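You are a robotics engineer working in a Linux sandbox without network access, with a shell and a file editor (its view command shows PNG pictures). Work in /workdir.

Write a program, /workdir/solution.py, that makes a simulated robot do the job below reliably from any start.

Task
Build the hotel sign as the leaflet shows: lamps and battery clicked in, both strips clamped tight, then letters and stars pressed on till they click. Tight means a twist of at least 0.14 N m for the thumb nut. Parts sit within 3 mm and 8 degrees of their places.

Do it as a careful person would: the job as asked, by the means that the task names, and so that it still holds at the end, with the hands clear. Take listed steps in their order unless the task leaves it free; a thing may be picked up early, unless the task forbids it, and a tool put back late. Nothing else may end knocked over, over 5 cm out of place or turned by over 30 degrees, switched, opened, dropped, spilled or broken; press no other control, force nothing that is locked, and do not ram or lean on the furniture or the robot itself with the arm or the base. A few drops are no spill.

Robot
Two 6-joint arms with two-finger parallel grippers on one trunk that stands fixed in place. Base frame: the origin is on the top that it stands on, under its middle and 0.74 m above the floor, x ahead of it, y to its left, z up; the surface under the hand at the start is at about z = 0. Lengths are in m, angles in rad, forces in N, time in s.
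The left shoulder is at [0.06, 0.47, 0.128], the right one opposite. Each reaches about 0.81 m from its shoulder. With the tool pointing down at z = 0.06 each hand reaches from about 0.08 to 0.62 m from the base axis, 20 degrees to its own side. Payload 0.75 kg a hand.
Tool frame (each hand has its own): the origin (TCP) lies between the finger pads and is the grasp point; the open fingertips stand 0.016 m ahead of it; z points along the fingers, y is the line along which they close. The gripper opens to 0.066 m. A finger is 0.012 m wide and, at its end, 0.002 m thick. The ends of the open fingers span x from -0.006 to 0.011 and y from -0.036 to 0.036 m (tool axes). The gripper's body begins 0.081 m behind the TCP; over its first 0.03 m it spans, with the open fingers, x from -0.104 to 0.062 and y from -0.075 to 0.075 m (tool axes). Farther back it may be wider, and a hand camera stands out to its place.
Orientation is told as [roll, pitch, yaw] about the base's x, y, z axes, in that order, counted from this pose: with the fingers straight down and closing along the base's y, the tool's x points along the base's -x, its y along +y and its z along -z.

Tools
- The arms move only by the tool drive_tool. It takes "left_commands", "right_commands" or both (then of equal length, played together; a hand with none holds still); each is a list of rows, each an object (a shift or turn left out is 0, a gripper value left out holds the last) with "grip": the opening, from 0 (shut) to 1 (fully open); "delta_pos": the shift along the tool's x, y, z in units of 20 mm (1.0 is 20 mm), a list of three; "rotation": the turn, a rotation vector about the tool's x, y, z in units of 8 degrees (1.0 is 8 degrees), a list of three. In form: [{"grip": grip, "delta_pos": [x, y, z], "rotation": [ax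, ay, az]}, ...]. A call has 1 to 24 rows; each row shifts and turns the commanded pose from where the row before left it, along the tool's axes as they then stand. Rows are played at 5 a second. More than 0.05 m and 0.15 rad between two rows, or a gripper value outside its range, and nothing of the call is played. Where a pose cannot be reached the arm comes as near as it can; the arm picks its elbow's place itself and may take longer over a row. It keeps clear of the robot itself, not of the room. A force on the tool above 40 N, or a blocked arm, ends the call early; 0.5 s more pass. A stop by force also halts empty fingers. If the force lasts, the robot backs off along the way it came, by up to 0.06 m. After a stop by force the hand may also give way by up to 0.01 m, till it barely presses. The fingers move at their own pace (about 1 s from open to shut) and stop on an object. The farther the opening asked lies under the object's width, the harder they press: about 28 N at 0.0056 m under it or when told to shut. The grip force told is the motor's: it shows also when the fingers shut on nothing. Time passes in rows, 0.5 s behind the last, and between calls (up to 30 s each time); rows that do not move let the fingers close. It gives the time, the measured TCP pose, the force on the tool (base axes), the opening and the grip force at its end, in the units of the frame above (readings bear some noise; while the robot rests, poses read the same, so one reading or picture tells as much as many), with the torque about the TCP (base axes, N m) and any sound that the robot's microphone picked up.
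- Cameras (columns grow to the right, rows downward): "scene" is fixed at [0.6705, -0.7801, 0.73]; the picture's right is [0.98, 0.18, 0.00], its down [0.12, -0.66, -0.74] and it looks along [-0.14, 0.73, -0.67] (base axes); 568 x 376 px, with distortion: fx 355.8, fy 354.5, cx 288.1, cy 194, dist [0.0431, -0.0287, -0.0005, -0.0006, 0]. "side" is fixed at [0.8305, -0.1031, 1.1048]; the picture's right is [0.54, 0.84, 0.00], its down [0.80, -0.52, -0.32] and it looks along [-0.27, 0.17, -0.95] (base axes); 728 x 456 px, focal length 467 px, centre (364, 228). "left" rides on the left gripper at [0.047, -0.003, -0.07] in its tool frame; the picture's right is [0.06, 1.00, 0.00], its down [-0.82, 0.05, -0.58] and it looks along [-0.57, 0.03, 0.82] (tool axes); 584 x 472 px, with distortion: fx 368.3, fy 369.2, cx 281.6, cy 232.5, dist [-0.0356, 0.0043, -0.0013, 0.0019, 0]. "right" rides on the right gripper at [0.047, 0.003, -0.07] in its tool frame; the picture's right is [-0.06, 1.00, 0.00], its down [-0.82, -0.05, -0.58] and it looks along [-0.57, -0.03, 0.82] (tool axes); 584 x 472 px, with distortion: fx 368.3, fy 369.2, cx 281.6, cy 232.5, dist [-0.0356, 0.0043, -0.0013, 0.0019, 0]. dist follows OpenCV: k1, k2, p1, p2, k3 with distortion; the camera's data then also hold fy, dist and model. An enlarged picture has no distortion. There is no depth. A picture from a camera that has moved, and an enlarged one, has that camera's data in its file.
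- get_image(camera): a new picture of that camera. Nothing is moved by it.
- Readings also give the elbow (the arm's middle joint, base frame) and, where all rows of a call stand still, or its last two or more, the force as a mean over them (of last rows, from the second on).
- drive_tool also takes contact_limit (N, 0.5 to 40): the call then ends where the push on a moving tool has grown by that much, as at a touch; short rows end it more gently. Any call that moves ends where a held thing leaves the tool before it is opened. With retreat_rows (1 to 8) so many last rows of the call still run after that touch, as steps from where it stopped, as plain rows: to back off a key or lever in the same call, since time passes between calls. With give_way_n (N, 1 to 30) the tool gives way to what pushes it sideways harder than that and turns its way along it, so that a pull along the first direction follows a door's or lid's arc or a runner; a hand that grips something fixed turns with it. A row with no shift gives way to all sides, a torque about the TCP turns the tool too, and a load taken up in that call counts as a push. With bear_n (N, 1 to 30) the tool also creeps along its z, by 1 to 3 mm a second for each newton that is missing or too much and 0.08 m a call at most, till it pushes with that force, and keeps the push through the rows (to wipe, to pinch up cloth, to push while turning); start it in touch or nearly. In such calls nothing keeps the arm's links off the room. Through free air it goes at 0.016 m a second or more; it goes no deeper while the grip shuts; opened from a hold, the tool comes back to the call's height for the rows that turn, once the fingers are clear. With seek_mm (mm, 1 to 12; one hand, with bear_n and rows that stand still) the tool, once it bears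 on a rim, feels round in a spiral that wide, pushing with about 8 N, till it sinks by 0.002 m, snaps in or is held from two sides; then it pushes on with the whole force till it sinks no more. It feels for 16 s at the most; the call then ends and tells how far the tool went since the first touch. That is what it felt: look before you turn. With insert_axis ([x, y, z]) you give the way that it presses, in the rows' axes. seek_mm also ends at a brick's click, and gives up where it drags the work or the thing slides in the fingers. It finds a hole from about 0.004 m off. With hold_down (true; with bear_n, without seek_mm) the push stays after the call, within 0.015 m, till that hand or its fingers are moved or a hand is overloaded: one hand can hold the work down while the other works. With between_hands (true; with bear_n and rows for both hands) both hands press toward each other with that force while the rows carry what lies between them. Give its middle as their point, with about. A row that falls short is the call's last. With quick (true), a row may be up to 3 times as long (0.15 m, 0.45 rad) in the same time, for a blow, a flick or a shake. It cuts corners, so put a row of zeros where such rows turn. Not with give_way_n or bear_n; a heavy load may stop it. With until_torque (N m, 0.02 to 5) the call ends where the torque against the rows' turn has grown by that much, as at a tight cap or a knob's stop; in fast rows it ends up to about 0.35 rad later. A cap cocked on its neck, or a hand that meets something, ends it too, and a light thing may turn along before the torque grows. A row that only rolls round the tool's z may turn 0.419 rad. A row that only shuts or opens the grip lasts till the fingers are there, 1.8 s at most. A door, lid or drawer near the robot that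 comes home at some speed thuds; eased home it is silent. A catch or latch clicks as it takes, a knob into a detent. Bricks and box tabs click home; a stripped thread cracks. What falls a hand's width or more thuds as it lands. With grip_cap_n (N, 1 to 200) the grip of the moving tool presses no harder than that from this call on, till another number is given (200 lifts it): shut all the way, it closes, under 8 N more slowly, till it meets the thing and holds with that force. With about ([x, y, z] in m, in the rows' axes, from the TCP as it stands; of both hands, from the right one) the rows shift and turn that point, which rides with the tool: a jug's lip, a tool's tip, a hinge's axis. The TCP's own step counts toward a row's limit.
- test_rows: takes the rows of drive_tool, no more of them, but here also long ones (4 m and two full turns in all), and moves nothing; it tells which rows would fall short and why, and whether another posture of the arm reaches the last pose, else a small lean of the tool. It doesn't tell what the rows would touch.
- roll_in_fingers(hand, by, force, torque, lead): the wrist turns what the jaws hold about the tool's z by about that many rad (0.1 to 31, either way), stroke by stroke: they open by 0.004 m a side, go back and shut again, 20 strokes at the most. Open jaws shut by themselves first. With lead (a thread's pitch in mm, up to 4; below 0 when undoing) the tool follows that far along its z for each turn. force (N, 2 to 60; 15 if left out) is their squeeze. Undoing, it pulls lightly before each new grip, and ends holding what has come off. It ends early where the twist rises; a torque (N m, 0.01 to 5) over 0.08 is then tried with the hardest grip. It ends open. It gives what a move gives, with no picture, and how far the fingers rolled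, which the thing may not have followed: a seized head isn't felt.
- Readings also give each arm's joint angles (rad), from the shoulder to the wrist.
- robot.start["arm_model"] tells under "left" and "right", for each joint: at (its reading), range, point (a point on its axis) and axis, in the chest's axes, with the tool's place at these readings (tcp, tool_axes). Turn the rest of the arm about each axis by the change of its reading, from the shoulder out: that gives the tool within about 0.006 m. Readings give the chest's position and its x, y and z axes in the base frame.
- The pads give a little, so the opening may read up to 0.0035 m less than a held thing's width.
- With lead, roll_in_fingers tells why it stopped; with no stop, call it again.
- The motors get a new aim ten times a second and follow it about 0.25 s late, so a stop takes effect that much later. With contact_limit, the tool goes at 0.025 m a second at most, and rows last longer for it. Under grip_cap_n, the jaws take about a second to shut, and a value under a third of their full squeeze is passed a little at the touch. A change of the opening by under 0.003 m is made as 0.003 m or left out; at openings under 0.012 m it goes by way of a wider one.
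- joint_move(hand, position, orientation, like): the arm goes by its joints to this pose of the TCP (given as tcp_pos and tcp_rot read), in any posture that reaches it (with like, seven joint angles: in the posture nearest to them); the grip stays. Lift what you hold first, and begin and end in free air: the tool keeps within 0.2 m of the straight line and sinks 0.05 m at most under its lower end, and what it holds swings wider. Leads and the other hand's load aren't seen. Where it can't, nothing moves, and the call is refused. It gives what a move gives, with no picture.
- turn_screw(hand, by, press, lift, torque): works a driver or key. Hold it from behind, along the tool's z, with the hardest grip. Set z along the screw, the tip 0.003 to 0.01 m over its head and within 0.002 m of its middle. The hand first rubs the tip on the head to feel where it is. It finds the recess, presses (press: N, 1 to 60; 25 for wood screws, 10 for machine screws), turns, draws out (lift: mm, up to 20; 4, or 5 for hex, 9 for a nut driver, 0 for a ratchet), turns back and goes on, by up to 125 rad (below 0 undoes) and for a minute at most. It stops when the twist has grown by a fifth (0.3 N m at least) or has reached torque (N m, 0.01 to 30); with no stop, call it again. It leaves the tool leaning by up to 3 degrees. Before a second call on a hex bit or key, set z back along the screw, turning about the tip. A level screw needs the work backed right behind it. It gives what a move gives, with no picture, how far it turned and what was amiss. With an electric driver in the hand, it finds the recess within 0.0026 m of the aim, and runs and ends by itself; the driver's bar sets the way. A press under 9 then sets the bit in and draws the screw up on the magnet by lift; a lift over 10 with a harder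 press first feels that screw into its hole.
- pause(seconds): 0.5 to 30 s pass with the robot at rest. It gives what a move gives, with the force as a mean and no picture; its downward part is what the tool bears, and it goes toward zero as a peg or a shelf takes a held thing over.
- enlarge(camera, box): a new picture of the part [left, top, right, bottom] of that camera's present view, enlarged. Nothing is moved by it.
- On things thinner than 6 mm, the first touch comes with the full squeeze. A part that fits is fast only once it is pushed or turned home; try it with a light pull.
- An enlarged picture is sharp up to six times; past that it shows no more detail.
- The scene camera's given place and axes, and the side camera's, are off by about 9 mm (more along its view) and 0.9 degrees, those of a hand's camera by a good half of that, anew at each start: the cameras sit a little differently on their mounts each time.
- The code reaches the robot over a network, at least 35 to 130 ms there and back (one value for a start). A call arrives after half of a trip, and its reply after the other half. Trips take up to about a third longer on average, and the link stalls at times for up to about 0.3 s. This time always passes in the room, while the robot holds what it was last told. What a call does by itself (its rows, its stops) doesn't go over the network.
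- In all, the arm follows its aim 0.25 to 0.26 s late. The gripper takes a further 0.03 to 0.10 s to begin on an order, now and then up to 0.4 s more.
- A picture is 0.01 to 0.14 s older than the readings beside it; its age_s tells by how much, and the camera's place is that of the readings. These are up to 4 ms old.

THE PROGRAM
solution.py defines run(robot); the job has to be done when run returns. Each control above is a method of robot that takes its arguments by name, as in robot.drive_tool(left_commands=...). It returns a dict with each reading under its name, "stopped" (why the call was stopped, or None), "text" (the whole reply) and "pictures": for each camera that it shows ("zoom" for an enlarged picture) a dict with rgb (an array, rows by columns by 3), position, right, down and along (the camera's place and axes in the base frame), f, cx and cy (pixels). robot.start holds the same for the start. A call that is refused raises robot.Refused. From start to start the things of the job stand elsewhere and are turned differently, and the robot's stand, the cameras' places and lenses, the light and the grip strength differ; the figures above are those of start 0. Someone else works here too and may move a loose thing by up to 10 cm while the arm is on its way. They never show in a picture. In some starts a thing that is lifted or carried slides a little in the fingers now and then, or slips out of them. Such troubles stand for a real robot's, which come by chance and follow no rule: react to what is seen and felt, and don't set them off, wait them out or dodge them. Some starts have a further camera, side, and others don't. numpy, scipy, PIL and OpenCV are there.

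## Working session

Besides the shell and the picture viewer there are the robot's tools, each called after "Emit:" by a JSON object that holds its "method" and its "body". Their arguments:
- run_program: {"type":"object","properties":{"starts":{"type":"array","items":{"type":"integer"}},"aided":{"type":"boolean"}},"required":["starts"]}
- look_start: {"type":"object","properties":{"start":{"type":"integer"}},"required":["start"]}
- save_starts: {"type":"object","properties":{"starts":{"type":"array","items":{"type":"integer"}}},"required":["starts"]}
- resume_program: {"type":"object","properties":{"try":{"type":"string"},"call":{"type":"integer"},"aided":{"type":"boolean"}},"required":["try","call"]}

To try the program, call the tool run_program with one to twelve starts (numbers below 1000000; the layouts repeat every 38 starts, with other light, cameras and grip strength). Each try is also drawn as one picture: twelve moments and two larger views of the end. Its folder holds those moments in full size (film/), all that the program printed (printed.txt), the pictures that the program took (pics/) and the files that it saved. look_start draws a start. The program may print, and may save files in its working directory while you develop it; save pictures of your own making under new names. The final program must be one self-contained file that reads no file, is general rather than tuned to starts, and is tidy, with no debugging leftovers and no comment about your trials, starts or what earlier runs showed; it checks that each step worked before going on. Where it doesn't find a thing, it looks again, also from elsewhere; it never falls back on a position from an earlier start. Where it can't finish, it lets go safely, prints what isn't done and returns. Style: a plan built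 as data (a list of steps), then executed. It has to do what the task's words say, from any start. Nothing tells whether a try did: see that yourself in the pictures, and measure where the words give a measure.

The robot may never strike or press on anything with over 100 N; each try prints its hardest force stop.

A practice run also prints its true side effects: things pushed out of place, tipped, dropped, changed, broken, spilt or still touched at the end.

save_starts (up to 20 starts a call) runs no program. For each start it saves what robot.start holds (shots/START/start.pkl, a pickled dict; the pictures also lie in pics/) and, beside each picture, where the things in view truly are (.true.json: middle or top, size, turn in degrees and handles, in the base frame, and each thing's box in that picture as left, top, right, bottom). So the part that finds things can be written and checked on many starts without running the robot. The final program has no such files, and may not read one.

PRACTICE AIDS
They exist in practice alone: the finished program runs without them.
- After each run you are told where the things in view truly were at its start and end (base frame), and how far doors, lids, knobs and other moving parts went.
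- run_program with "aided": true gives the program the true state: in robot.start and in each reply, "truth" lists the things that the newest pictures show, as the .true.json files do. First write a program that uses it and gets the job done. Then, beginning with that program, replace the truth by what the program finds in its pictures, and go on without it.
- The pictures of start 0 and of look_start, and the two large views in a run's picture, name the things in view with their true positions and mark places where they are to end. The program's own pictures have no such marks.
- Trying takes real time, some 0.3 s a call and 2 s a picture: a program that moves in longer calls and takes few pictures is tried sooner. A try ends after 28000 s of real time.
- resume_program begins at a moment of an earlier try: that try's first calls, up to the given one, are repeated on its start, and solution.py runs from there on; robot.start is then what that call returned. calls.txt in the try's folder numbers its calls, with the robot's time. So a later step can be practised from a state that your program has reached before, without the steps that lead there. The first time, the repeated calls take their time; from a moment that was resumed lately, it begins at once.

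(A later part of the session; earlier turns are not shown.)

```bash
cd /workdir && cat src/c_view.py src/g_scout.py
```

```text
# ---------------------------------------------------------------- pictures

class Fit:
    """A pose found in a picture, its covariance, the share of the thing's edges that were in
    view, and the share of these that were found (support). Evidence also grows with their number."""

    def __init__(self, pose, cov, support=0.0, share=0.0, edges=0.0):
        self.pose, self.cov, self.support, self.share, self.edges = pose, cov, support, share, edges
        self.evidence = edges * (support - 0.35)


class View:
    """A picture without distortion, its camera's frame, and a mask of what may be used."""

    def __init__(self, picture, camera=None):
        rgb = np.ascontiguousarray(picture["rgb"])
        self.f = np.array([picture["f"], picture.get("fy", picture["f"])])
        self.c = np.array([picture["cx"], picture["cy"]])
        self.size = np.array(rgb.shape[1::-1])
        self.free = np.ones(rgb.shape[:2], np.uint8)
        if np.any(picture.get("dist", 0)):
            K = np.array([[self.f[0], 0, self.c[0]], [0, self.f[1], self.c[1]], [0, 0, 1]])
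            maps = cv2.initUndistortRectifyMap(K, np.array(picture["dist"], float), None, K,
                                               tuple(self.size), cv2.CV_32FC1)
            rgb = cv2.remap(rgb, *maps, cv2.INTER_CUBIC, borderMode=cv2.BORDER_REPLICATE)
            self.free = cv2.remap(self.free, *maps, cv2.INTER_NEAREST)
        self.free = cv2.erode(self.free, np.ones((5, 5)), borderValue=0)
        self.rgb = cv2.GaussianBlur(rgb.astype(np.float32), (0, 0), 0.7)
        self.camera, self.plans = self.told(picture) if camera is None else camera, {}

    @staticmethod
    def told(picture):
        u, _, v = np.linalg.svd(np.c_[picture["right"], picture["down"], picture["along"]])
        return frame(u @ v, picture["position"])

    def pixels(self, P, T=np.eye(4)):
        C = apply(inv(self.camera) @ T, P)
        return C[..., :2] / np.maximum(C[..., 2:], 0.004) * self.f + self.c

    def on_plane(self, uv, z):
        uv = np.asarray(uv, float)
        ray = np.concatenate([(uv - self.c) / self.f, np.ones(uv.shape[:-1] + (1,))], -1) @ self.camera[:3, :3].T
        return self.camera[:3, 3] + ray * ((z - self.camera[2, 3]) / np.minimum(ray[..., 2:], -0.02))

    def sample(self, uv, image=None):
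        image = self.rgb if image is None else image
        uv = np.asarray(uv, np.float32)
        out = cv2.remap(image, uv.reshape(len(uv), -1, 2), None, cv2.INTER_LINEAR, borderMode=cv2.BORDER_REPLICATE)
        return out.reshape(uv.shape[:-1] + image.shape[2:])

    def hide(self, hull):
        cv2.fillConvexPoly(self.free, np.round(hull).astype(np.int32), 0)
        cv2.polylines(self.free, [np.round(hull).astype(np.int32)], True, 0, 7)

    def usable(self, uv):
        ij = np.clip(np.round(uv).astype(int), 0, self.size - 1)
        return self.free[ij[..., 1], ij[..., 0]] > 0

    def edges(self, shape, T):
        """The edge points of a shape at pose T that show: place, pixel, inward normal,
        expected colour change, weight, and how a change of pose moves each along its normal."""
        M = inv(self.camera) @ T
        index, colour, weight = shape.seen_from(inv(M)[:3, 3])
        C = apply(M, shape.point[index])
        uv = self.pixels(shape.point[index], T)
        keep = (C[:, 2] > 0.02) & self.usable(uv)
        index, colour, weight, C, uv = index[keep], colour[keep], weight[keep], C[keep], uv[keep]
        P = shape.point[index]
        plane = unit(np.cross(C, shape.along[index] @ M[:3, :3].T))
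        outward = np.where(shape.printed[index, None], 0, shape.face[index]) + shape.other[index]
        plane *= -np.sign((plane * (outward @ M[:3, :3].T)).sum(1, keepdims=True) + 1e-12)
        normal = unit(plane[:, :2] / self.f)
        slope = normal * self.f
        pull = np.c_[slope, -(slope * C[:, :2]).sum(1) / C[:, 2]] / C[:, 2:] @ M[:3, :3]
        return P, uv, normal, colour, weight, np.c_[pull, np.cross(P, pull)]

    def response(self, uv, normal, colour, reach):
        """Strength of the expected edge at whole pixels up to reach along each normal."""
        steps = np.arange(-reach - 1, reach + 2)[None, :, None] * normal[:, None] + uv[:, None]
        aside = normal[:, None, ::-1] * [1, -1]
        profile = sum(self.sample(steps + k * aside) for k in (-1.2, 0, 1.2)) / 3
        change = (profile[:, 2:] - profile[:, :-2]) / 2
        signed = (change * colour[:, None]).sum(2)
        strength = np.where(colour.any(1)[:, None], signed, 0.75 * np.linalg.norm(change, axis=2))
        return np.maximum(strength, 0) * self.usable(steps[:, 1:-1])

    def match(self, uv, normal, colour, reach):
        """Distance along each normal to the likeliest edge, and how clear that edge is (0 to 1)."""
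        r = self.response(uv, normal, colour, math.ceil(reach) + 1)
        left, mid, right = r[:, :-2], r[:, 1:-1], r[:, 2:]
        where = np.arange(mid.shape[1]) - mid.shape[1] // 2
        where = where + np.clip(0.5 * (right - left) / np.maximum(2 * mid - left - right, 1e-6), -0.5, 0.5)
        merit = (mid >= left) * (mid >= right) * np.sqrt(mid) * np.exp(-0.9 * (where / reach) ** 2)
        best = (np.arange(len(r)), merit.argmax(1))
        return where[best], np.clip((mid[best] - 1.5) / 6, 0, 1) * (merit[best] > 0)

    def fit(self, shape, T, cov, reaches=(6, 4, 3, 2, 2), mean=None):
        """Refine the pose T of a shape by its edges; mean and cov tell what is known beforehand."""
        mean = T if mean is None else mean
        prior = np.linalg.inv(cov)
        for reach in reaches:
            _, uv, normal, colour, weight, J = self.edges(shape, T)
            if len(uv) < 12:
                return Fit(T, cov)
            gap, clear = self.match(uv, normal, colour, reach)
            away, d = offset(mean, T), np.zeros(6)
            for width in np.geomspace(reach, max(0.3 * reach, 0.6), 4):
                w = weight * clear / (1 + ((gap - J @ d) / width) ** 2) ** 2
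                info = J.T @ (J * w[:, None]) + prior
                d = np.linalg.solve(info, J.T @ (w * gap) - prior @ away)
            T = T @ nudge(d)
            found = clear * np.exp(-0.5 * ((gap - J @ d) / 1.0) ** 2)
        whole = shape.seen_from(apply(inv(T), self.camera[:3, 3]))[2].sum()
        edges = weight.sum()
        return Fit(T, np.linalg.inv(info), weight @ found / edges, edges / max(whole, 1), edges)

    def slide(self, shape, T, cov, tries=3000, keep=1):
        """The poses among many drawn from cov whose edges agree best with the picture."""
        _, uv, normal, colour, weight, J = self.edges(shape, T)
        if len(uv) < 12:
            return [T]
        pick = np.linspace(0, len(uv) - 1, min(len(uv), 400)).astype(int)
        uv, normal, colour, weight, J = uv[pick], normal[pick], colour[pick], weight[pick], J[pick]
        root = np.linalg.cholesky(cov)
        moves = (J @ root).astype(np.float32)
        scale = float(np.median(np.linalg.norm(moves, axis=1)))
        reach = int(np.clip(3.5 * scale, 6, 70))
        table = np.minimum(self.response(uv, normal, colour, reach), 14) * weight[:, None]
        table = np.pad(table, ((0, 0), (1, 1))).astype(np.float32)
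        rows, chance = np.arange(len(uv)) * table.shape[1], np.random.default_rng(1)
        pool, size = np.zeros((1, 6), np.float32), 1.2
        while True:
            blur = max(0.8, 0.22 * size * scale)
            soft = cv2.GaussianBlur(table, (2 * int(3 * blur) + 1, 1), blur) * math.sqrt(blur)
            drawn = pool[chance.integers(len(pool), size=tries)] + size * chance.standard_normal((tries, 6), np.float32)
            drawn = np.vstack([pool, drawn])
            cells = np.clip(np.rint(drawn @ moves.T).astype(np.int32) + reach + 1, 0, 2 * reach + 2)
            score = soft.ravel()[cells + rows].mean(1) - 0.01 * (drawn ** 2).sum(1)
            order, chosen = np.argsort(-score)[:300], []
            for k in order:
                if all(np.abs(moves @ (drawn[k] - c)).max() > 2 * blur + 1 for c in chosen):
                    chosen.append(drawn[k])
                    if len(chosen) == 8:
                        break
            pool, size, tries = np.array(chosen), size * 0.4, 1500
            if blur <= 0.8:
                return [T @ nudge(root @ c) for c in pool[:keep]]

    def track(self, shape, T, cov, keep=3):
        """The best fit of a shape that is known to lie within cov of the pose T."""
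        fits = [self.fit(shape, start, cov, (4, 3, 2, 2), T) for start in self.slide(shape, T, cov, keep=keep)]
        fits.append(self.fit(shape, T, cov))
        prior, most = np.linalg.inv(cov), max(1, *(fit.edges for fit in fits))

        def merit(fit):
            away = offset(T, fit.pose)
            return fit.evidence / most - 0.003 * away @ prior @ away

        if shape.high[0] > 0.1:
            best = max(fits, key=merit).pose
            fits += [self.fit(shape, best @ flat(x * MM, 0), cov, (3, 2, 2), T) for x in (-3, 3)]
        return max(fits, key=merit)


class Plan:
    """A picture as seen square onto a plane, for finding outlines that lie in or near that plane."""

    LEVELS, PAD = 5, 60

    def __init__(self, view, plane, area, cell):
        coarse = stack(*every(np.arange(area[0], area[1], 0.01), np.arange(area[2], area[3], 0.01)), 0.0)
        seen = coarse[view.usable(view.pixels(coarse, plane))]
        self.plane, self.cell, self.maps, self.empty = plane, cell, {}, len(seen) < 20
        if not self.empty:
            self.corner = seen.min(0) - (0.01, 0.01, 0)
            xs, ys = (np.arange(self.corner[k], seen[:, k].max() + 0.01, cell) for k in (0, 1))
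            uv = view.pixels(stack(xs[None], ys[:, None], 0.0), plane)
            seen = view.usable(uv)
            size = np.median(np.linalg.norm(np.diff(uv, axis=0), axis=2)[seen[1:]])
            image = view.sample(uv, cv2.GaussianBlur(view.rgb, (0, 0), 0.35 * size))
            inner = cv2.erode(seen.astype(np.float32), np.ones((3, 3)))[..., None]
            self.slopes = [cv2.Sobel(image, cv2.CV_32F, 1 - k, k, scale=0.125) * inner for k in (0, 1)]

    def strengths(self, colour):
        """How clear an edge is near each cell, for 24 directions of its inward normal."""
        if colour not in self.maps:
            self.maps[colour] = []
            if any(colour):
                gx, gy = (cv2.transform(g, np.float32([colour])) for g in self.slopes)
            else:
                xx, xy, yy = (0.56 * (self.slopes[i] * self.slopes[j]).sum(2) for i, j in ((0, 0), (0, 1), (1, 1)))
            for angle in np.arange(24) * TURN / 24:
                c, s = math.cos(angle), math.sin(angle)
                if any(colour):
                    across, along = c * gx + s * gy, np.abs(c * gy - s * gx)
                else:
                    square = c * c * xx + 2 * c * s * xy + s * s * yy
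                    across, along = np.sqrt(np.abs(square)), np.sqrt(np.abs(xx + yy - square))
                clear = np.sqrt(np.clip((across - 1.2 * along - 2) / 20, 0, 1))
                clear = cv2.convertScaleAbs(clear + cv2.dilate(clear, np.ones((3, 3))), alpha=self.LEVELS / 2)
                self.maps[colour].append(np.pad(clear, self.PAD))
        return self.maps[colour]

    def search(self, shape, height, yaws, count, points):
        """Scores and poses of the best places for a shape whose level at this height is the plane."""
        if self.empty:
            return []
        index = np.flatnonzero(shape.face[:, 2] > 0.9)
        total = np.cumsum(shape.weight[index])
        index = index[np.searchsorted(total, (np.arange(points) + 0.5) / points * total[-1])]
        size, whole = self.slopes[0].shape[:2], points * self.LEVELS
        self.maps = {colour: self.strengths(colour) for colour in set(map(tuple, shape.colour[index]))}
        maps = [self.maps[tuple(colour)] for colour in shape.colour[index]]
        middle = np.r_[(shape.point.min(0) + shape.point.max(0))[:2] / 2, 0]
        best, turned = np.zeros(size, np.min_scalar_type(whole)), np.zeros(size, np.float32)
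        for yaw in yaws:
            cells = np.rint((shape.point[index] - middle) @ rz(yaw).T / self.cell).astype(int)
            inward = -shape.other[index] @ rz(yaw).T
            sectors = np.rint(np.arctan2(inward[:, 1], inward[:, 0]) / TURN * 24).astype(int) % 24
            score = np.zeros_like(best)
            for (j, i, _), sector, strength in zip(cells.clip(-self.PAD, self.PAD) + self.PAD, sectors, maps):
                score += strength[sector][i:i + size[0], j:j + size[1]]
            turned[score > best] = yaw
            best = np.maximum(best, score)
        best = cv2.GaussianBlur(best.astype(np.float32), (3, 3), 0.4) / whole
        peaks = np.argwhere(best >= np.maximum(cv2.dilate(best, np.ones((9, 9))), 0.1))
        peaks = sorted(map(tuple, peaks), key=lambda k: -best[k])[:count]
        return [(best[i, j], self.plane @ flat(*(self.corner[:2] + np.array([j, i]) * self.cell), -height,
                                               float(turned[i, j])) @ frame(p=-middle)) for i, j in peaks]


# ---------------------------------------------------------------- getting about and looking round

class Trouble(Exception):
    """Something did not go as it should; the step may be tried again."""


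class OutOfReach(Trouble):
    """The case has to stand elsewhere for this step."""


CLEAR = 0.075
LOOKOUTS = ((0.52, 0.30, 0.42), (0.60, 0.18, 0.30), (0.60, 0.40, 0.30), (0.40, 0.38, 0.30), (0.40, 0.14, 0.30))


class Scout:
    """Moves the hands through free air and keeps the picture of the world up to date."""

    def __init__(self, robot):
        self.robot, self.world = robot, World()
        self.hands = self.left, self.right = Hand(robot, "left"), Hand(robot, "right")
        self.calibration = Calibration(self.hands)
        self.expected = dict(COUNT)

    @property
    def case(self):
        return self.world.of("case")[0]

    def missing(self, *kinds):
        return {kind: self.expected[kind] - len(self.world.of(kind)) for kind in kinds or self.expected}

    # moving

    def headroom(self, hand, path):
        """The least room that a hand and its load have along a path of joint angles."""
        relief = self.world.relief(hand.load)
        q = np.vstack([np.linspace(a, b, 4 + int(14 * np.abs(b - a).max())) for a, b in zip(path, path[1:])])
        T = hand.fk(q + hand.error)
        over, beside = relief.gaps(hand, T, hand.width)
        room = np.minimum(over[2] - 0.012, beside - 0.006)
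        if hand.load:
            P = apply(T @ hand.hold, hand.load.shape.point[::7])
            room = np.minimum(room, np.minimum(P[..., 2] - relief.height(P, 5), relief.from_leaflet(P)).min(-1) - 0.012)
        return room.min() - min(room[0], room[-1], 0)

    def travel(self, hand, T):
        """Take a hand to T by its joints, raising the arm on the way as far as is needed."""
        for other in self.hands:
            if other is not hand:
                self.park(other)
        self.swing(hand, T)

    def swing(self, hand, T):
        self.rise(hand)
        start, goal, paths = hand.q, hand.joints_for(T), []
        for lift in (0, 0.08, 0.16, 0.3, 0.5):
            up = np.array([0, -lift, 0, 0, 0, 0])
            paths += [[start, goal]] if not lift else [[start, goal + up, goal], [start, start + up, goal],
                                                        [start, start + up, goal + up, goal]]
        for q in max(paths, key=lambda path: min(self.headroom(hand, path), -1e-4))[1:]:
            q, hand.parked = np.clip(q, LOW, HIGH), False
            if hand.jump(q + hand.lag.mean(0))["stopped"] and norm(hand.q - q) > 0.1:
                raise Trouble("the arm was stopped on its way")

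    def rise(self, hand, height=CLEAR):
        start, way = hand.pose, height - hand.tip[2]
        if way > 0.008:
            hand.glide(above(start, min(way, 0.03)), above(start, way))

    def park(self, hand):
        if not hand.parked:
            self.swing(hand, tool_at((0.37, 0.45 * hand.side, 0.22), hand.side * -0.3))
            hand.parked = True

    # looking

    def viewpoint(self, hand, point, distance, slant=0.0, heading=None):
        """A pose from which the hand's camera has this point in its view."""
        yaw, lean, far = every(np.arange(24) * 15 * DEG, np.arange(-15, 41, 5) * DEG, (1, 1.2, 1.5))
        T = tool_at((0, 0, 0), yaw, lean)
        camera = T @ hand.mount
        ray = camera[:, :3, :3] @ unit(np.array([0, -0.1, 1]))
        T = shifted(T, np.asarray(point) - (distance * far)[:, None] * ray - camera[:, :3, 3])
        cost = 3 * np.abs(np.arccos(-ray[:, 2]) - slant) + 4 * (far - 1) + 0.2 * np.abs(hand.ik(T) - hand.q).max(1)
        cost += 0.4 * self.world.relief().cost(hand, T, OPEN, 0.025)
        cost += np.where(apply(T, TIP[None])[:, 0, 2] < CLEAR, np.inf, 0)
        if heading is not None:
            cost += 2 * np.abs(wrap(yaw - heading))
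        return T[cost.argmin()] if np.isfinite(cost.min()) else None

    def peek(self, hand, point, distance, slant=0.0, heading=None):
        """Go and take a picture of a point; a list with that picture, or an empty one."""
        T = self.viewpoint(hand, point, distance, slant, heading)
        if T is None:
            return []
        self.travel(hand, T)
        hand.spread()
        return [hand.look()]

    def see_case(self, hand, view, doubt=spread((3, 3, 0.5), (0.3, 0.3, 1)), touched=True, anew=True):
        """Find the case in a picture, anew if it has been moved, and learn from it."""
        case = self.case
        unsure = self.calibration.unsure(hand, case.pose)
        fit = view.track(case.shape, case.pose, doubt + unsure)
        if anew and fit.support < 0.62:
            starts = [case.pose] + [T for _, T in self.world.guesses(view, case.kind, case.shape)[:3]]
            starts += [T @ flat(0, 0, 0, math.pi) for T in starts[1:]]
            wide = spread((8, 8, 1), (0.3, 0.3, 3)) + unsure
            other = max((view.track(case.shape, level(T, 0), wide) for T in starts), key=lambda f: f.support * f.share ** 0.3)
            fit = other if other.support > max(fit.support + 0.08, 0.6) else fit
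        if fit.support < (0.5 if anew else 0.38):
            return None
        seen = self.calibration.learn(hand, view, fit, touched)
        case.pose = level(seen, 0)
        return seen

    def calibrate(self, hand):
        heading = math.atan2(*(self.case.pose[:3, 3] - hand.shoulder)[1::-1])
        seen = 0
        for distance, slant, turn in ((0.25, 30, 0.9), (0.22, 45, 0), (0.25, 30, -0.9), (0.3, 15, 1.6), (0.3, 15, -1.6)):
            if seen < 3:
                for view in self.peek(hand, self.case.pose[:3, 3], distance, slant * DEG, heading + turn * hand.side):
                    seen += self.see_case(hand, view, touched=False) is not None
        if seen < 2:
            raise Trouble(f"the {hand.name} hand's camera can't make out the case")

    def find_case(self):
        for hand in (self.right, self.left):
            for y in (-0.04, -0.16, 0.08):
                for view in self.peek(hand, (0.52, y, 0), 0.36, 20 * DEG):
                    if self.world.find([view], {"case": 1}, spread((5, 5, 8), (4, 4, 0))):
                        return self.see_case(hand, view, spread(8, 3))
        raise Trouble("the case is nowhere to be seen")

    def find_leaflet(self, hand):
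        """The arms pass close over the leaflet's corners, so its place has to be known well."""
        world = self.world
        rough = world.of("leaflet")
        middle = np.mean([apply(t.pose, (0, 0.06, 0)) for t in rough], 0)
        for shift in (0, 0.12, -0.12):
            views = self.peek(hand, middle + (0, shift, 0), 0.36, 15 * DEG)
            if world.find(views, {"leaflet": 1}, spread((10, 4, 4), 1.5)):
                world.things = [t for t in world.things if t not in rough]
                return

    def find_all(self, views, anywhere=False):
        world = self.world
        world.find(views, self.missing("board"), spread((3, 3, 1), 1))
        world.find(views, self.missing(*RAILED[:2]), spread((3, 3, 8), 0), anywhere)
        world.mark_tray()
        world.find(views, {kind: n for kind, n in self.missing().items() if kind not in FURNITURE}, anywhere=anywhere)

    def nearer(self, point):
        return min(self.hands, key=lambda hand: norm(point - hand.shoulder))

    def hunt(self, kind, near, tries):
        """Look for a missing thing from ever more places, beginning with those near a point."""
        places = [np.r_[near[:2], 0]] + list(stack(*every((0.3, 0.42, 0.54, 0.66), np.arange(-0.54, 0.55, 0.12)), 0))
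        for k, place in enumerate(sorted(places, key=lambda p: norm(p - places[0]))[:tries]):
            if self.missing(kind)[kind] > 0:
                self.find_all(self.peek(self.nearer(place), place, 0.25, 15 * DEG * (k % 2)), anywhere=tries > 12)

    def home(self, kind):
        """The middle of the board on which a kind is handed out."""
        tray = kind in RAILED + ("battery", "nut")
        boards = [t.pose[:3, 3] for t in self.world.of("board") if (t.shape is TRAY) == tray]
        return boards[0] if boards else self.case.pose[:3, 3]

    def survey(self):
        world = self.world
        if not world.find([View(self.robot.start["pictures"]["scene"])], {"leaflet": 1}, spread((12, 8, 8), 2)):
            world.things += [Thing("leaflet", leaning(x, y, 0)) for x in (0.29, 0.35) for y in (-0.17, 0.17)]
        self.find_case()
        for hand in (self.right, self.left):
            self.calibrate(hand)
            if hand is self.right:
                self.find_leaflet(hand)
            self.find_all([view for x, y, distance in LOOKOUTS
                           for view in self.peek(hand, (x, y * hand.side, 0), distance)])
        for kind in self.expected:
            if kind not in FURNITURE:
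                self.hunt(kind, self.home(kind), 10)
```

```bash
cd /workdir && python3 mont.py tmp/o.png 3 0.9 runs/025_start3/v115_sight.jpg runs/025_start3/v116_trouble.jpg runs/025_start3/v134_trouble.jpg runs/025_start37/v129*.jpg runs/025_start37/v130*.jpg runs/025_start37/v222*.jpg; cat dev.py; cat src/d_models.py
```

```text
import pickle, glob, sys, time, json
_ns=globals()
for _f in sorted(glob.glob('/workdir/src/[a-m]_*.py')): exec(compile(open(_f).read(),_f,'exec'),_ns)
from mont import mont
def draw(v,items,scale=2,crop=None):
    im=cv2.resize(np.clip(v.rgb,0,255).astype(np.uint8)[:,:,::-1],None,fx=scale,fy=scale,interpolation=cv2.INTER_CUBIC)
    m=cv2.resize(v.free,None,fx=scale,fy=scale,interpolation=cv2.INTER_NEAREST)
    cs,_=cv2.findContours(m,cv2.RETR_LIST,cv2.CHAIN_APPROX_SIMPLE); cv2.drawContours(im,cs,-1,(255,120,0),1)
    for shape,T in items:
        _,uv,n,col,w,J=v.edges(shape,T)
        if not len(uv): continue
        gap,clear=v.match(uv,n,col,2)
        for p,g,c in zip(uv,gap,clear):
            x,y=((p+0.5)*scale-0.5).round().astype(int)
            cv2.rectangle(im,(x,y),(x+(scale>1),y+(scale>1)),(0,255,0) if abs(g)<1 and c>0.4 else (255,0,255),-1)
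    if crop is not None:
        x,y,r=[int(k*scale) for k in crop]; im=cv2.copyMakeBorder(im,r,r,r,r,0); x=np.clip(x,0,im.shape[1]-2*r); y=np.clip(y,0,im.shape[0]-2*r); im=im[y:y+2*r,x:x+2*r].copy()
    return im
def rectify(v,T,z,xr,yr,res,grid=10):
    xs=np.arange(xr[0],xr[1],res); ys=np.arange(yr[1],yr[0],-res); X,Y=np.meshgrid(xs,ys)
    uv=v.pixels(np.stack([X,Y,0*X+z],-1)*MM,T).astype(np.float32)
    im=np.clip(cv2.remap(v.rgb,uv,None,cv2.INTER_CUBIC),0,255).astype(np.uint8)[:,:,::-1].copy()
    if grid:
      for x in np.arange(np.ceil(xr[0]/grid)*grid,xr[1],grid):
        for y in np.arange(np.ceil(yr[0]/grid)*grid,yr[1],grid):
            cv2.drawMarker(im,(int(round((x-xr[0])/res)),int(round((yr[1]-y)/res))),(0,200,0) if abs(x)>1e-6 and abs(y)>1e-6 else (255,0,255),cv2.MARKER_CROSS,5,1)
    return im
def pk(f): return pickle.load(open(f,'rb'))
np.set_printoptions(precision=2,suppress=True,linewidth=160)
def six(d): return np.r_[d[:3]/MM,d[3:]/DEG]
def loadv(f):
    d=pk(f); v=View.__new__(View); v.rgb=(cv2.imdecode(d['png'],1)[:,:,::-1]+0.5 if 'png' in d else d['rgb']).astype(np.float32); v.f,v.c,v.free,v.camera=d['f'],d['c'],cv2.imdecode(d['free'],0) if 'png' in d else d['free'],d['camera']; v.built=d.get('built'); v.size=np.array(v.rgb.shape[1::-1]); v.plans={}; return v,d['poses']
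class FakeRobot:
    def __init__(s,n): s.start=pk(f'/workdir/shots/{n}/start.pkl')
def restore(run,k):
    import __main__
    for n in ('Thing','Shape','Hand'): setattr(__main__,n,globals()[n])
    class U(pickle.Unpickler):
        def find_class(s,m,n): return globals()[n] if n in('Thing','Shape','Hand') else super().find_class(m,n)
    st=U(open(f'/workdir/runs/{run}/step{k:02d}.pkl','rb')).load(); b=Builder.__new__(Builder); b.robot=None; b.world=World(); b.scene=np.zeros(3); b.expected=st['expected']
    for k,T,tr,m in st['things']:
        t=Thing(k,T); t.misses=m; b.world.things.append(t)
        if tr: t.shape=TRAY
    b.world.build(st['built']); hs=[]
    for d in st['hands']:
        h=Hand.__new__(Hand); h.__dict__.update(d); h.reply=dict(stopped=None); hs.append(h)
    b.hands=b.left,b.right=tuple(hs); c=b.calibration=Calibration(b.hands); c.state[:]=st['cal'][0]; c.doubt=st['cal'][1]; c.known=True
    b.ease={h:Ease(h,b.world.of('leaflet')) for h in b.hands}; return b
def p4(T): return np.r_[T[:3,3]/MM,yaw_of(T)/DEG,tilt_of(T)/DEG].round(1)

# ---------------------------------------------------------------- the kit (mm; z = 0 is a thing's underside)

FLOOR, BED, RIM, STRIP, BAR = 6.2, 6.9, 22, 5, 8
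ROW, END = 35, 131
LAMP_PLACES = ((-76, -ROW), (0, -ROW), (76, -ROW), (-30, ROW))
BATTERY_PLACE = (62, ROW)
LETTER_X = dict(zip("HOTEL", (-92, -46, 0, 46, 92)))
STAR_X = (-60, 0, 60)
OUTLINES = {
    "H": [(-17, -20), (-7, -20), (-7, -4.5), (7, -4.5), (7, -20), (17, -20),
          (17, 20), (7, 20), (7, 4.5), (-7, 4.5), (-7, 20), (-17, 20)],
    "O": box(-17, 17, -20, 20, 6),
    "T": [(-5, -20), (5, -20), (5, 10), (17, 10), (17, 20), (-17, 20), (-17, 10), (-5, 10)],
    "E": [(-17, -20), (17, -20), (17, -11), (-7, -11), (-7, -4.5), (12, -4.5),
          (12, 4.5), (-7, 4.5), (-7, 11), (17, 11), (17, 20), (-17, 20)],
    "L": [(-17, -20), (17, -20), (17, -10), (-7, -10), (-7, 20), (-17, 20)],
}
PINS = {
    "letter strip": [(x, y, 2.5) for x, y in ((-104, 0), (-80, 0), (-58, 0), (-34, 0), (0, 15), (0, -13),
                                              (34, 12), (34, -12), (80, 12), (101, -15))],
    "star strip": [(x, 0, 4) for x in STAR_X],
}
O_HOLE = box(-7, 7, -11, 11)[::-1]
LETTERING = (
    [(-25.7, -5), (-18, -5), (-18, -3), (-23.1, -3), (-23.1, 5), (-25.7, 5)],
    [(-17.2, -5), (-9, -5), (-9, -3), (-14.7, -3), (-14.7, -0.8), (-9.5, -0.8), (-9.5, 1), (-14.7, 1),
     (-14.7, 3), (-9.1, 3), (-9.1, 5), (-17.2, 5)],
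    [(-8, -5), (-3, -5), (-0.3, -3.7), (1, -1.2), (1, 1.2), (-0.3, 3.7), (-3, 5), (-8, 5)],
    [(-5.5, 3), (-3.2, 2.9), (-1.7, 1.2), (-1.7, -1.2), (-3.2, -2.9), (-5.5, -3)],
    [(9, -5.2), (11.5, -4.3), (12.6, -1.8), (11.6, 0.9), (8, 1.8), (12, 2.8), (9.3, 5.1), (6.4, 3.8),
     (5.2, 0), (6.3, -4)],
    [(20, -5), (22.7, -5), (26.1, 5), (23.6, 5), (21.4, -2.6), (19.1, 5), (16.6, 5)],
)


def case_shape():
    s = Shape(3).prism(box(-142, 142, -61, 61), 6, RIM, DARK, crease=0.2, foot=0.5, weight=0.4)
    for side in (-1, 1):
        channel = box(-121, 121, ROW * side - 22, ROW * side + 22)
        s.prism(channel[::-1], FLOOR, RIM, DARK, crease=0.3, foot=0).mark(channel, FLOOR, LIGHT)
        for y in (ROW * side - 6, ROW * side + 6):
            s.mark(box(-118, 118, y - 1.5, y + 1.5), FLOOR, ORANGE)
    for (x, y), half in [(p, 12) for p in LAMP_PLACES] + [(BATTERY_PLACE, 19)]:
        for k in (-half, half):
            s.prism(ring(x + k, y, 2.5, 10), FLOOR, FLOOR + 6, DARK, crease=0, step=1)
    for outline in LETTERING:
        s.mark(outline, RIM, LIGHT, step=1)
    for x in (-END, END):
        s.prism(ring(x, 0, 2.9, 10), RIM, 46.5, LIGHT, step=1.5)
        for y in (-ROW, ROW):
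            s.prism(ring(x, y, 2.5, 10), RIM, 35, ANY, weight=0.5, step=1.5)
    return s


def letter_shape(letter):
    s = Shape(1.2, bevel=0.24 * (letter != "O")).prism(OUTLINES[letter], 0, 14, RED)
    return s.prism(O_HOLE, 0, 14, RED) if letter == "O" else s


def lamp_shape(colour):
    s = Shape(1.2).prism(box(-21, 21, -9, 9, 3), 0, 12, colour)
    for x in (-13, 0, 13):
        s.prism(ring(x, 0, 3.8, 16), 12, 12.6, YELLOW, crease=0)
    return s


def battery_shape():
    s = Shape(1.2).prism(box(-28, 28, -14, 14, 3), 0, 15, (-0.55, 0, 0.85))
    for row in s.rows:
        row[12:15] *= abs(row[0]) > 8.2 * MM
    for k in (-1, 1):
        s.edge((8.2 * k, -14, 15), (8.2 * k, 14, 15), UP, (-k, 0, 0), BLUE, printed=True)
    return s


def bar_shape(colour, hole):
    s = Shape(1.5).prism(box(-10, 10, -58, 58), 0, BAR, colour)
    for y in (-ROW, 0, ROW):
        s.mark(ring(0, y, 3.5, 16), BAR, hole)
    return s


def strip_shape(colour, hole):
    s = Shape(2).prism(box(-141, 141, -25, 25), 0, STRIP, colour)
    for x in (-END, END):
        s.mark(ring(x, 0, 3.4, 16), STRIP, hole)
    return s


def letter_strip_shape():
    s = strip_shape(WHITE, DARK).mark(O_HOLE + (LETTER_X["O"], 0), STRIP, PINK, step=1.5)
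    for letter, x in LETTER_X.items():
        outline = box(-17, 17, -20, 20) if letter == "O" else np.array(OUTLINES[letter])
        s.mark(outline + (x, 0), STRIP, PINK, step=1.5)
    return s


def star_strip_shape():
    s = strip_shape(BLUE, ANY)
    for x in STAR_X:
        s.mark(ring(x, 0, 19.8, 10, 9.8), STRIP, (0.8, 0.5, -0.3), step=1.2)
    return s


def board_shape(rails=()):
    s = Shape(5).prism(box(-150, 150, -125, 125), 0, 6, (0.8, 0.1, -0.9), crease=0, foot=0.3)
    for x, y in rails:
        s.solid(box(x - 5, x + 5, -120, y), 16)
    return s


def leaflet_shape():
    """The card in its own plane: its rim and its two large pictures of the sign."""
    s, middle, scale = Shape(3).solid(box(0, 1, 0, 1), 0), np.array([101.4, 46.4]), 0.568
    s.mark(box(-210, 210, 0, 297), 0, LIGHT, step=6).mark(box(33, 168.7, 40.4, 78.8), 0, DARK)
    s.mark([(-161, 62), (-47, 41.7), (-35.5, 62.5), (-153, 82.2)], 0, DARK)
    s.edge((-174.4, 38.4, 0), (-44.5, 13.4, 0), UP, (-0.19, -0.98, 0), DARK, printed=True)
    for letter, x in LETTER_X.items():
        s.mark(middle + scale * (np.array(OUTLINES[letter]) + (x, -ROW)), 0, (0, -0.7, -0.7), weight=0.3)
    for x in STAR_X:
        s.mark(middle + scale * ring(x, ROW, 20, 10, 10), 0, ORANGE, weight=0.3)
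    return s


def finger_shape(opening):
    """The edges of the two fingers in the tool's frame; the opening is in mm."""
    s = Shape(1).solid(box(0, 1, 0, 1), -1000)
    for k in (-1, 1):
        front, back, heel, ridge = ((x, k * (opening / 2 + y), z) for x, y, z in FINGER)
        s.edge(front, back, -UP, (0, -k, 0), DARK, printed=True, step=0.7)
        s.edge(back, heel, -UP, (0, -k, 0), DARK, printed=True)
        s.edge(front, ridge, -UP, (1, 0, 0), DARK, printed=True)
    return s.done()


RAILED = ("letter strip", "star strip", "bar")
TRAY = board_shape(((-110, 120), (-25, 120), (100, 20))).done()
FINGER = ((9.2, 0, 15.5), (-1.1, 0, 15.5), (-15, 3.65, -25), (15.1, 14.1, -15))
TIP = np.array([4.0, 0, 15.5]) * MM
SHAPES = {
    "case": case_shape().done(),
    "leaflet": leaflet_shape().done(),
    "board": board_shape().done(),
    "lamp": lamp_shape(WHITE).done(),
    "battery": battery_shape().done(),
    "letter strip": letter_strip_shape().done(),
    "star strip": star_strip_shape().done(),
    "bar": bar_shape(WHITE, DARK).done(),
    "nut": Shape(1).prism(ring(0, 0, 10.9, 24), 0, 14, DARK).mark(ring(0, 0, 3.5, 16), 14, ANY).done(),
    "star": Shape(1.2, bevel=0.33).prism(ring(0, 0, 19, 10, 9.5), 0, 12, ANY, crease=1).done(),
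    **{letter: letter_shape(letter).done() for letter in OUTLINES},
}

# Bars and lamps are bright while they lie, but may look dark under the gripper.
HANDLED = {**SHAPES, "bar": bar_shape(ANY, ANY).done(), "lamp": lamp_shape(ANY).done()}
```

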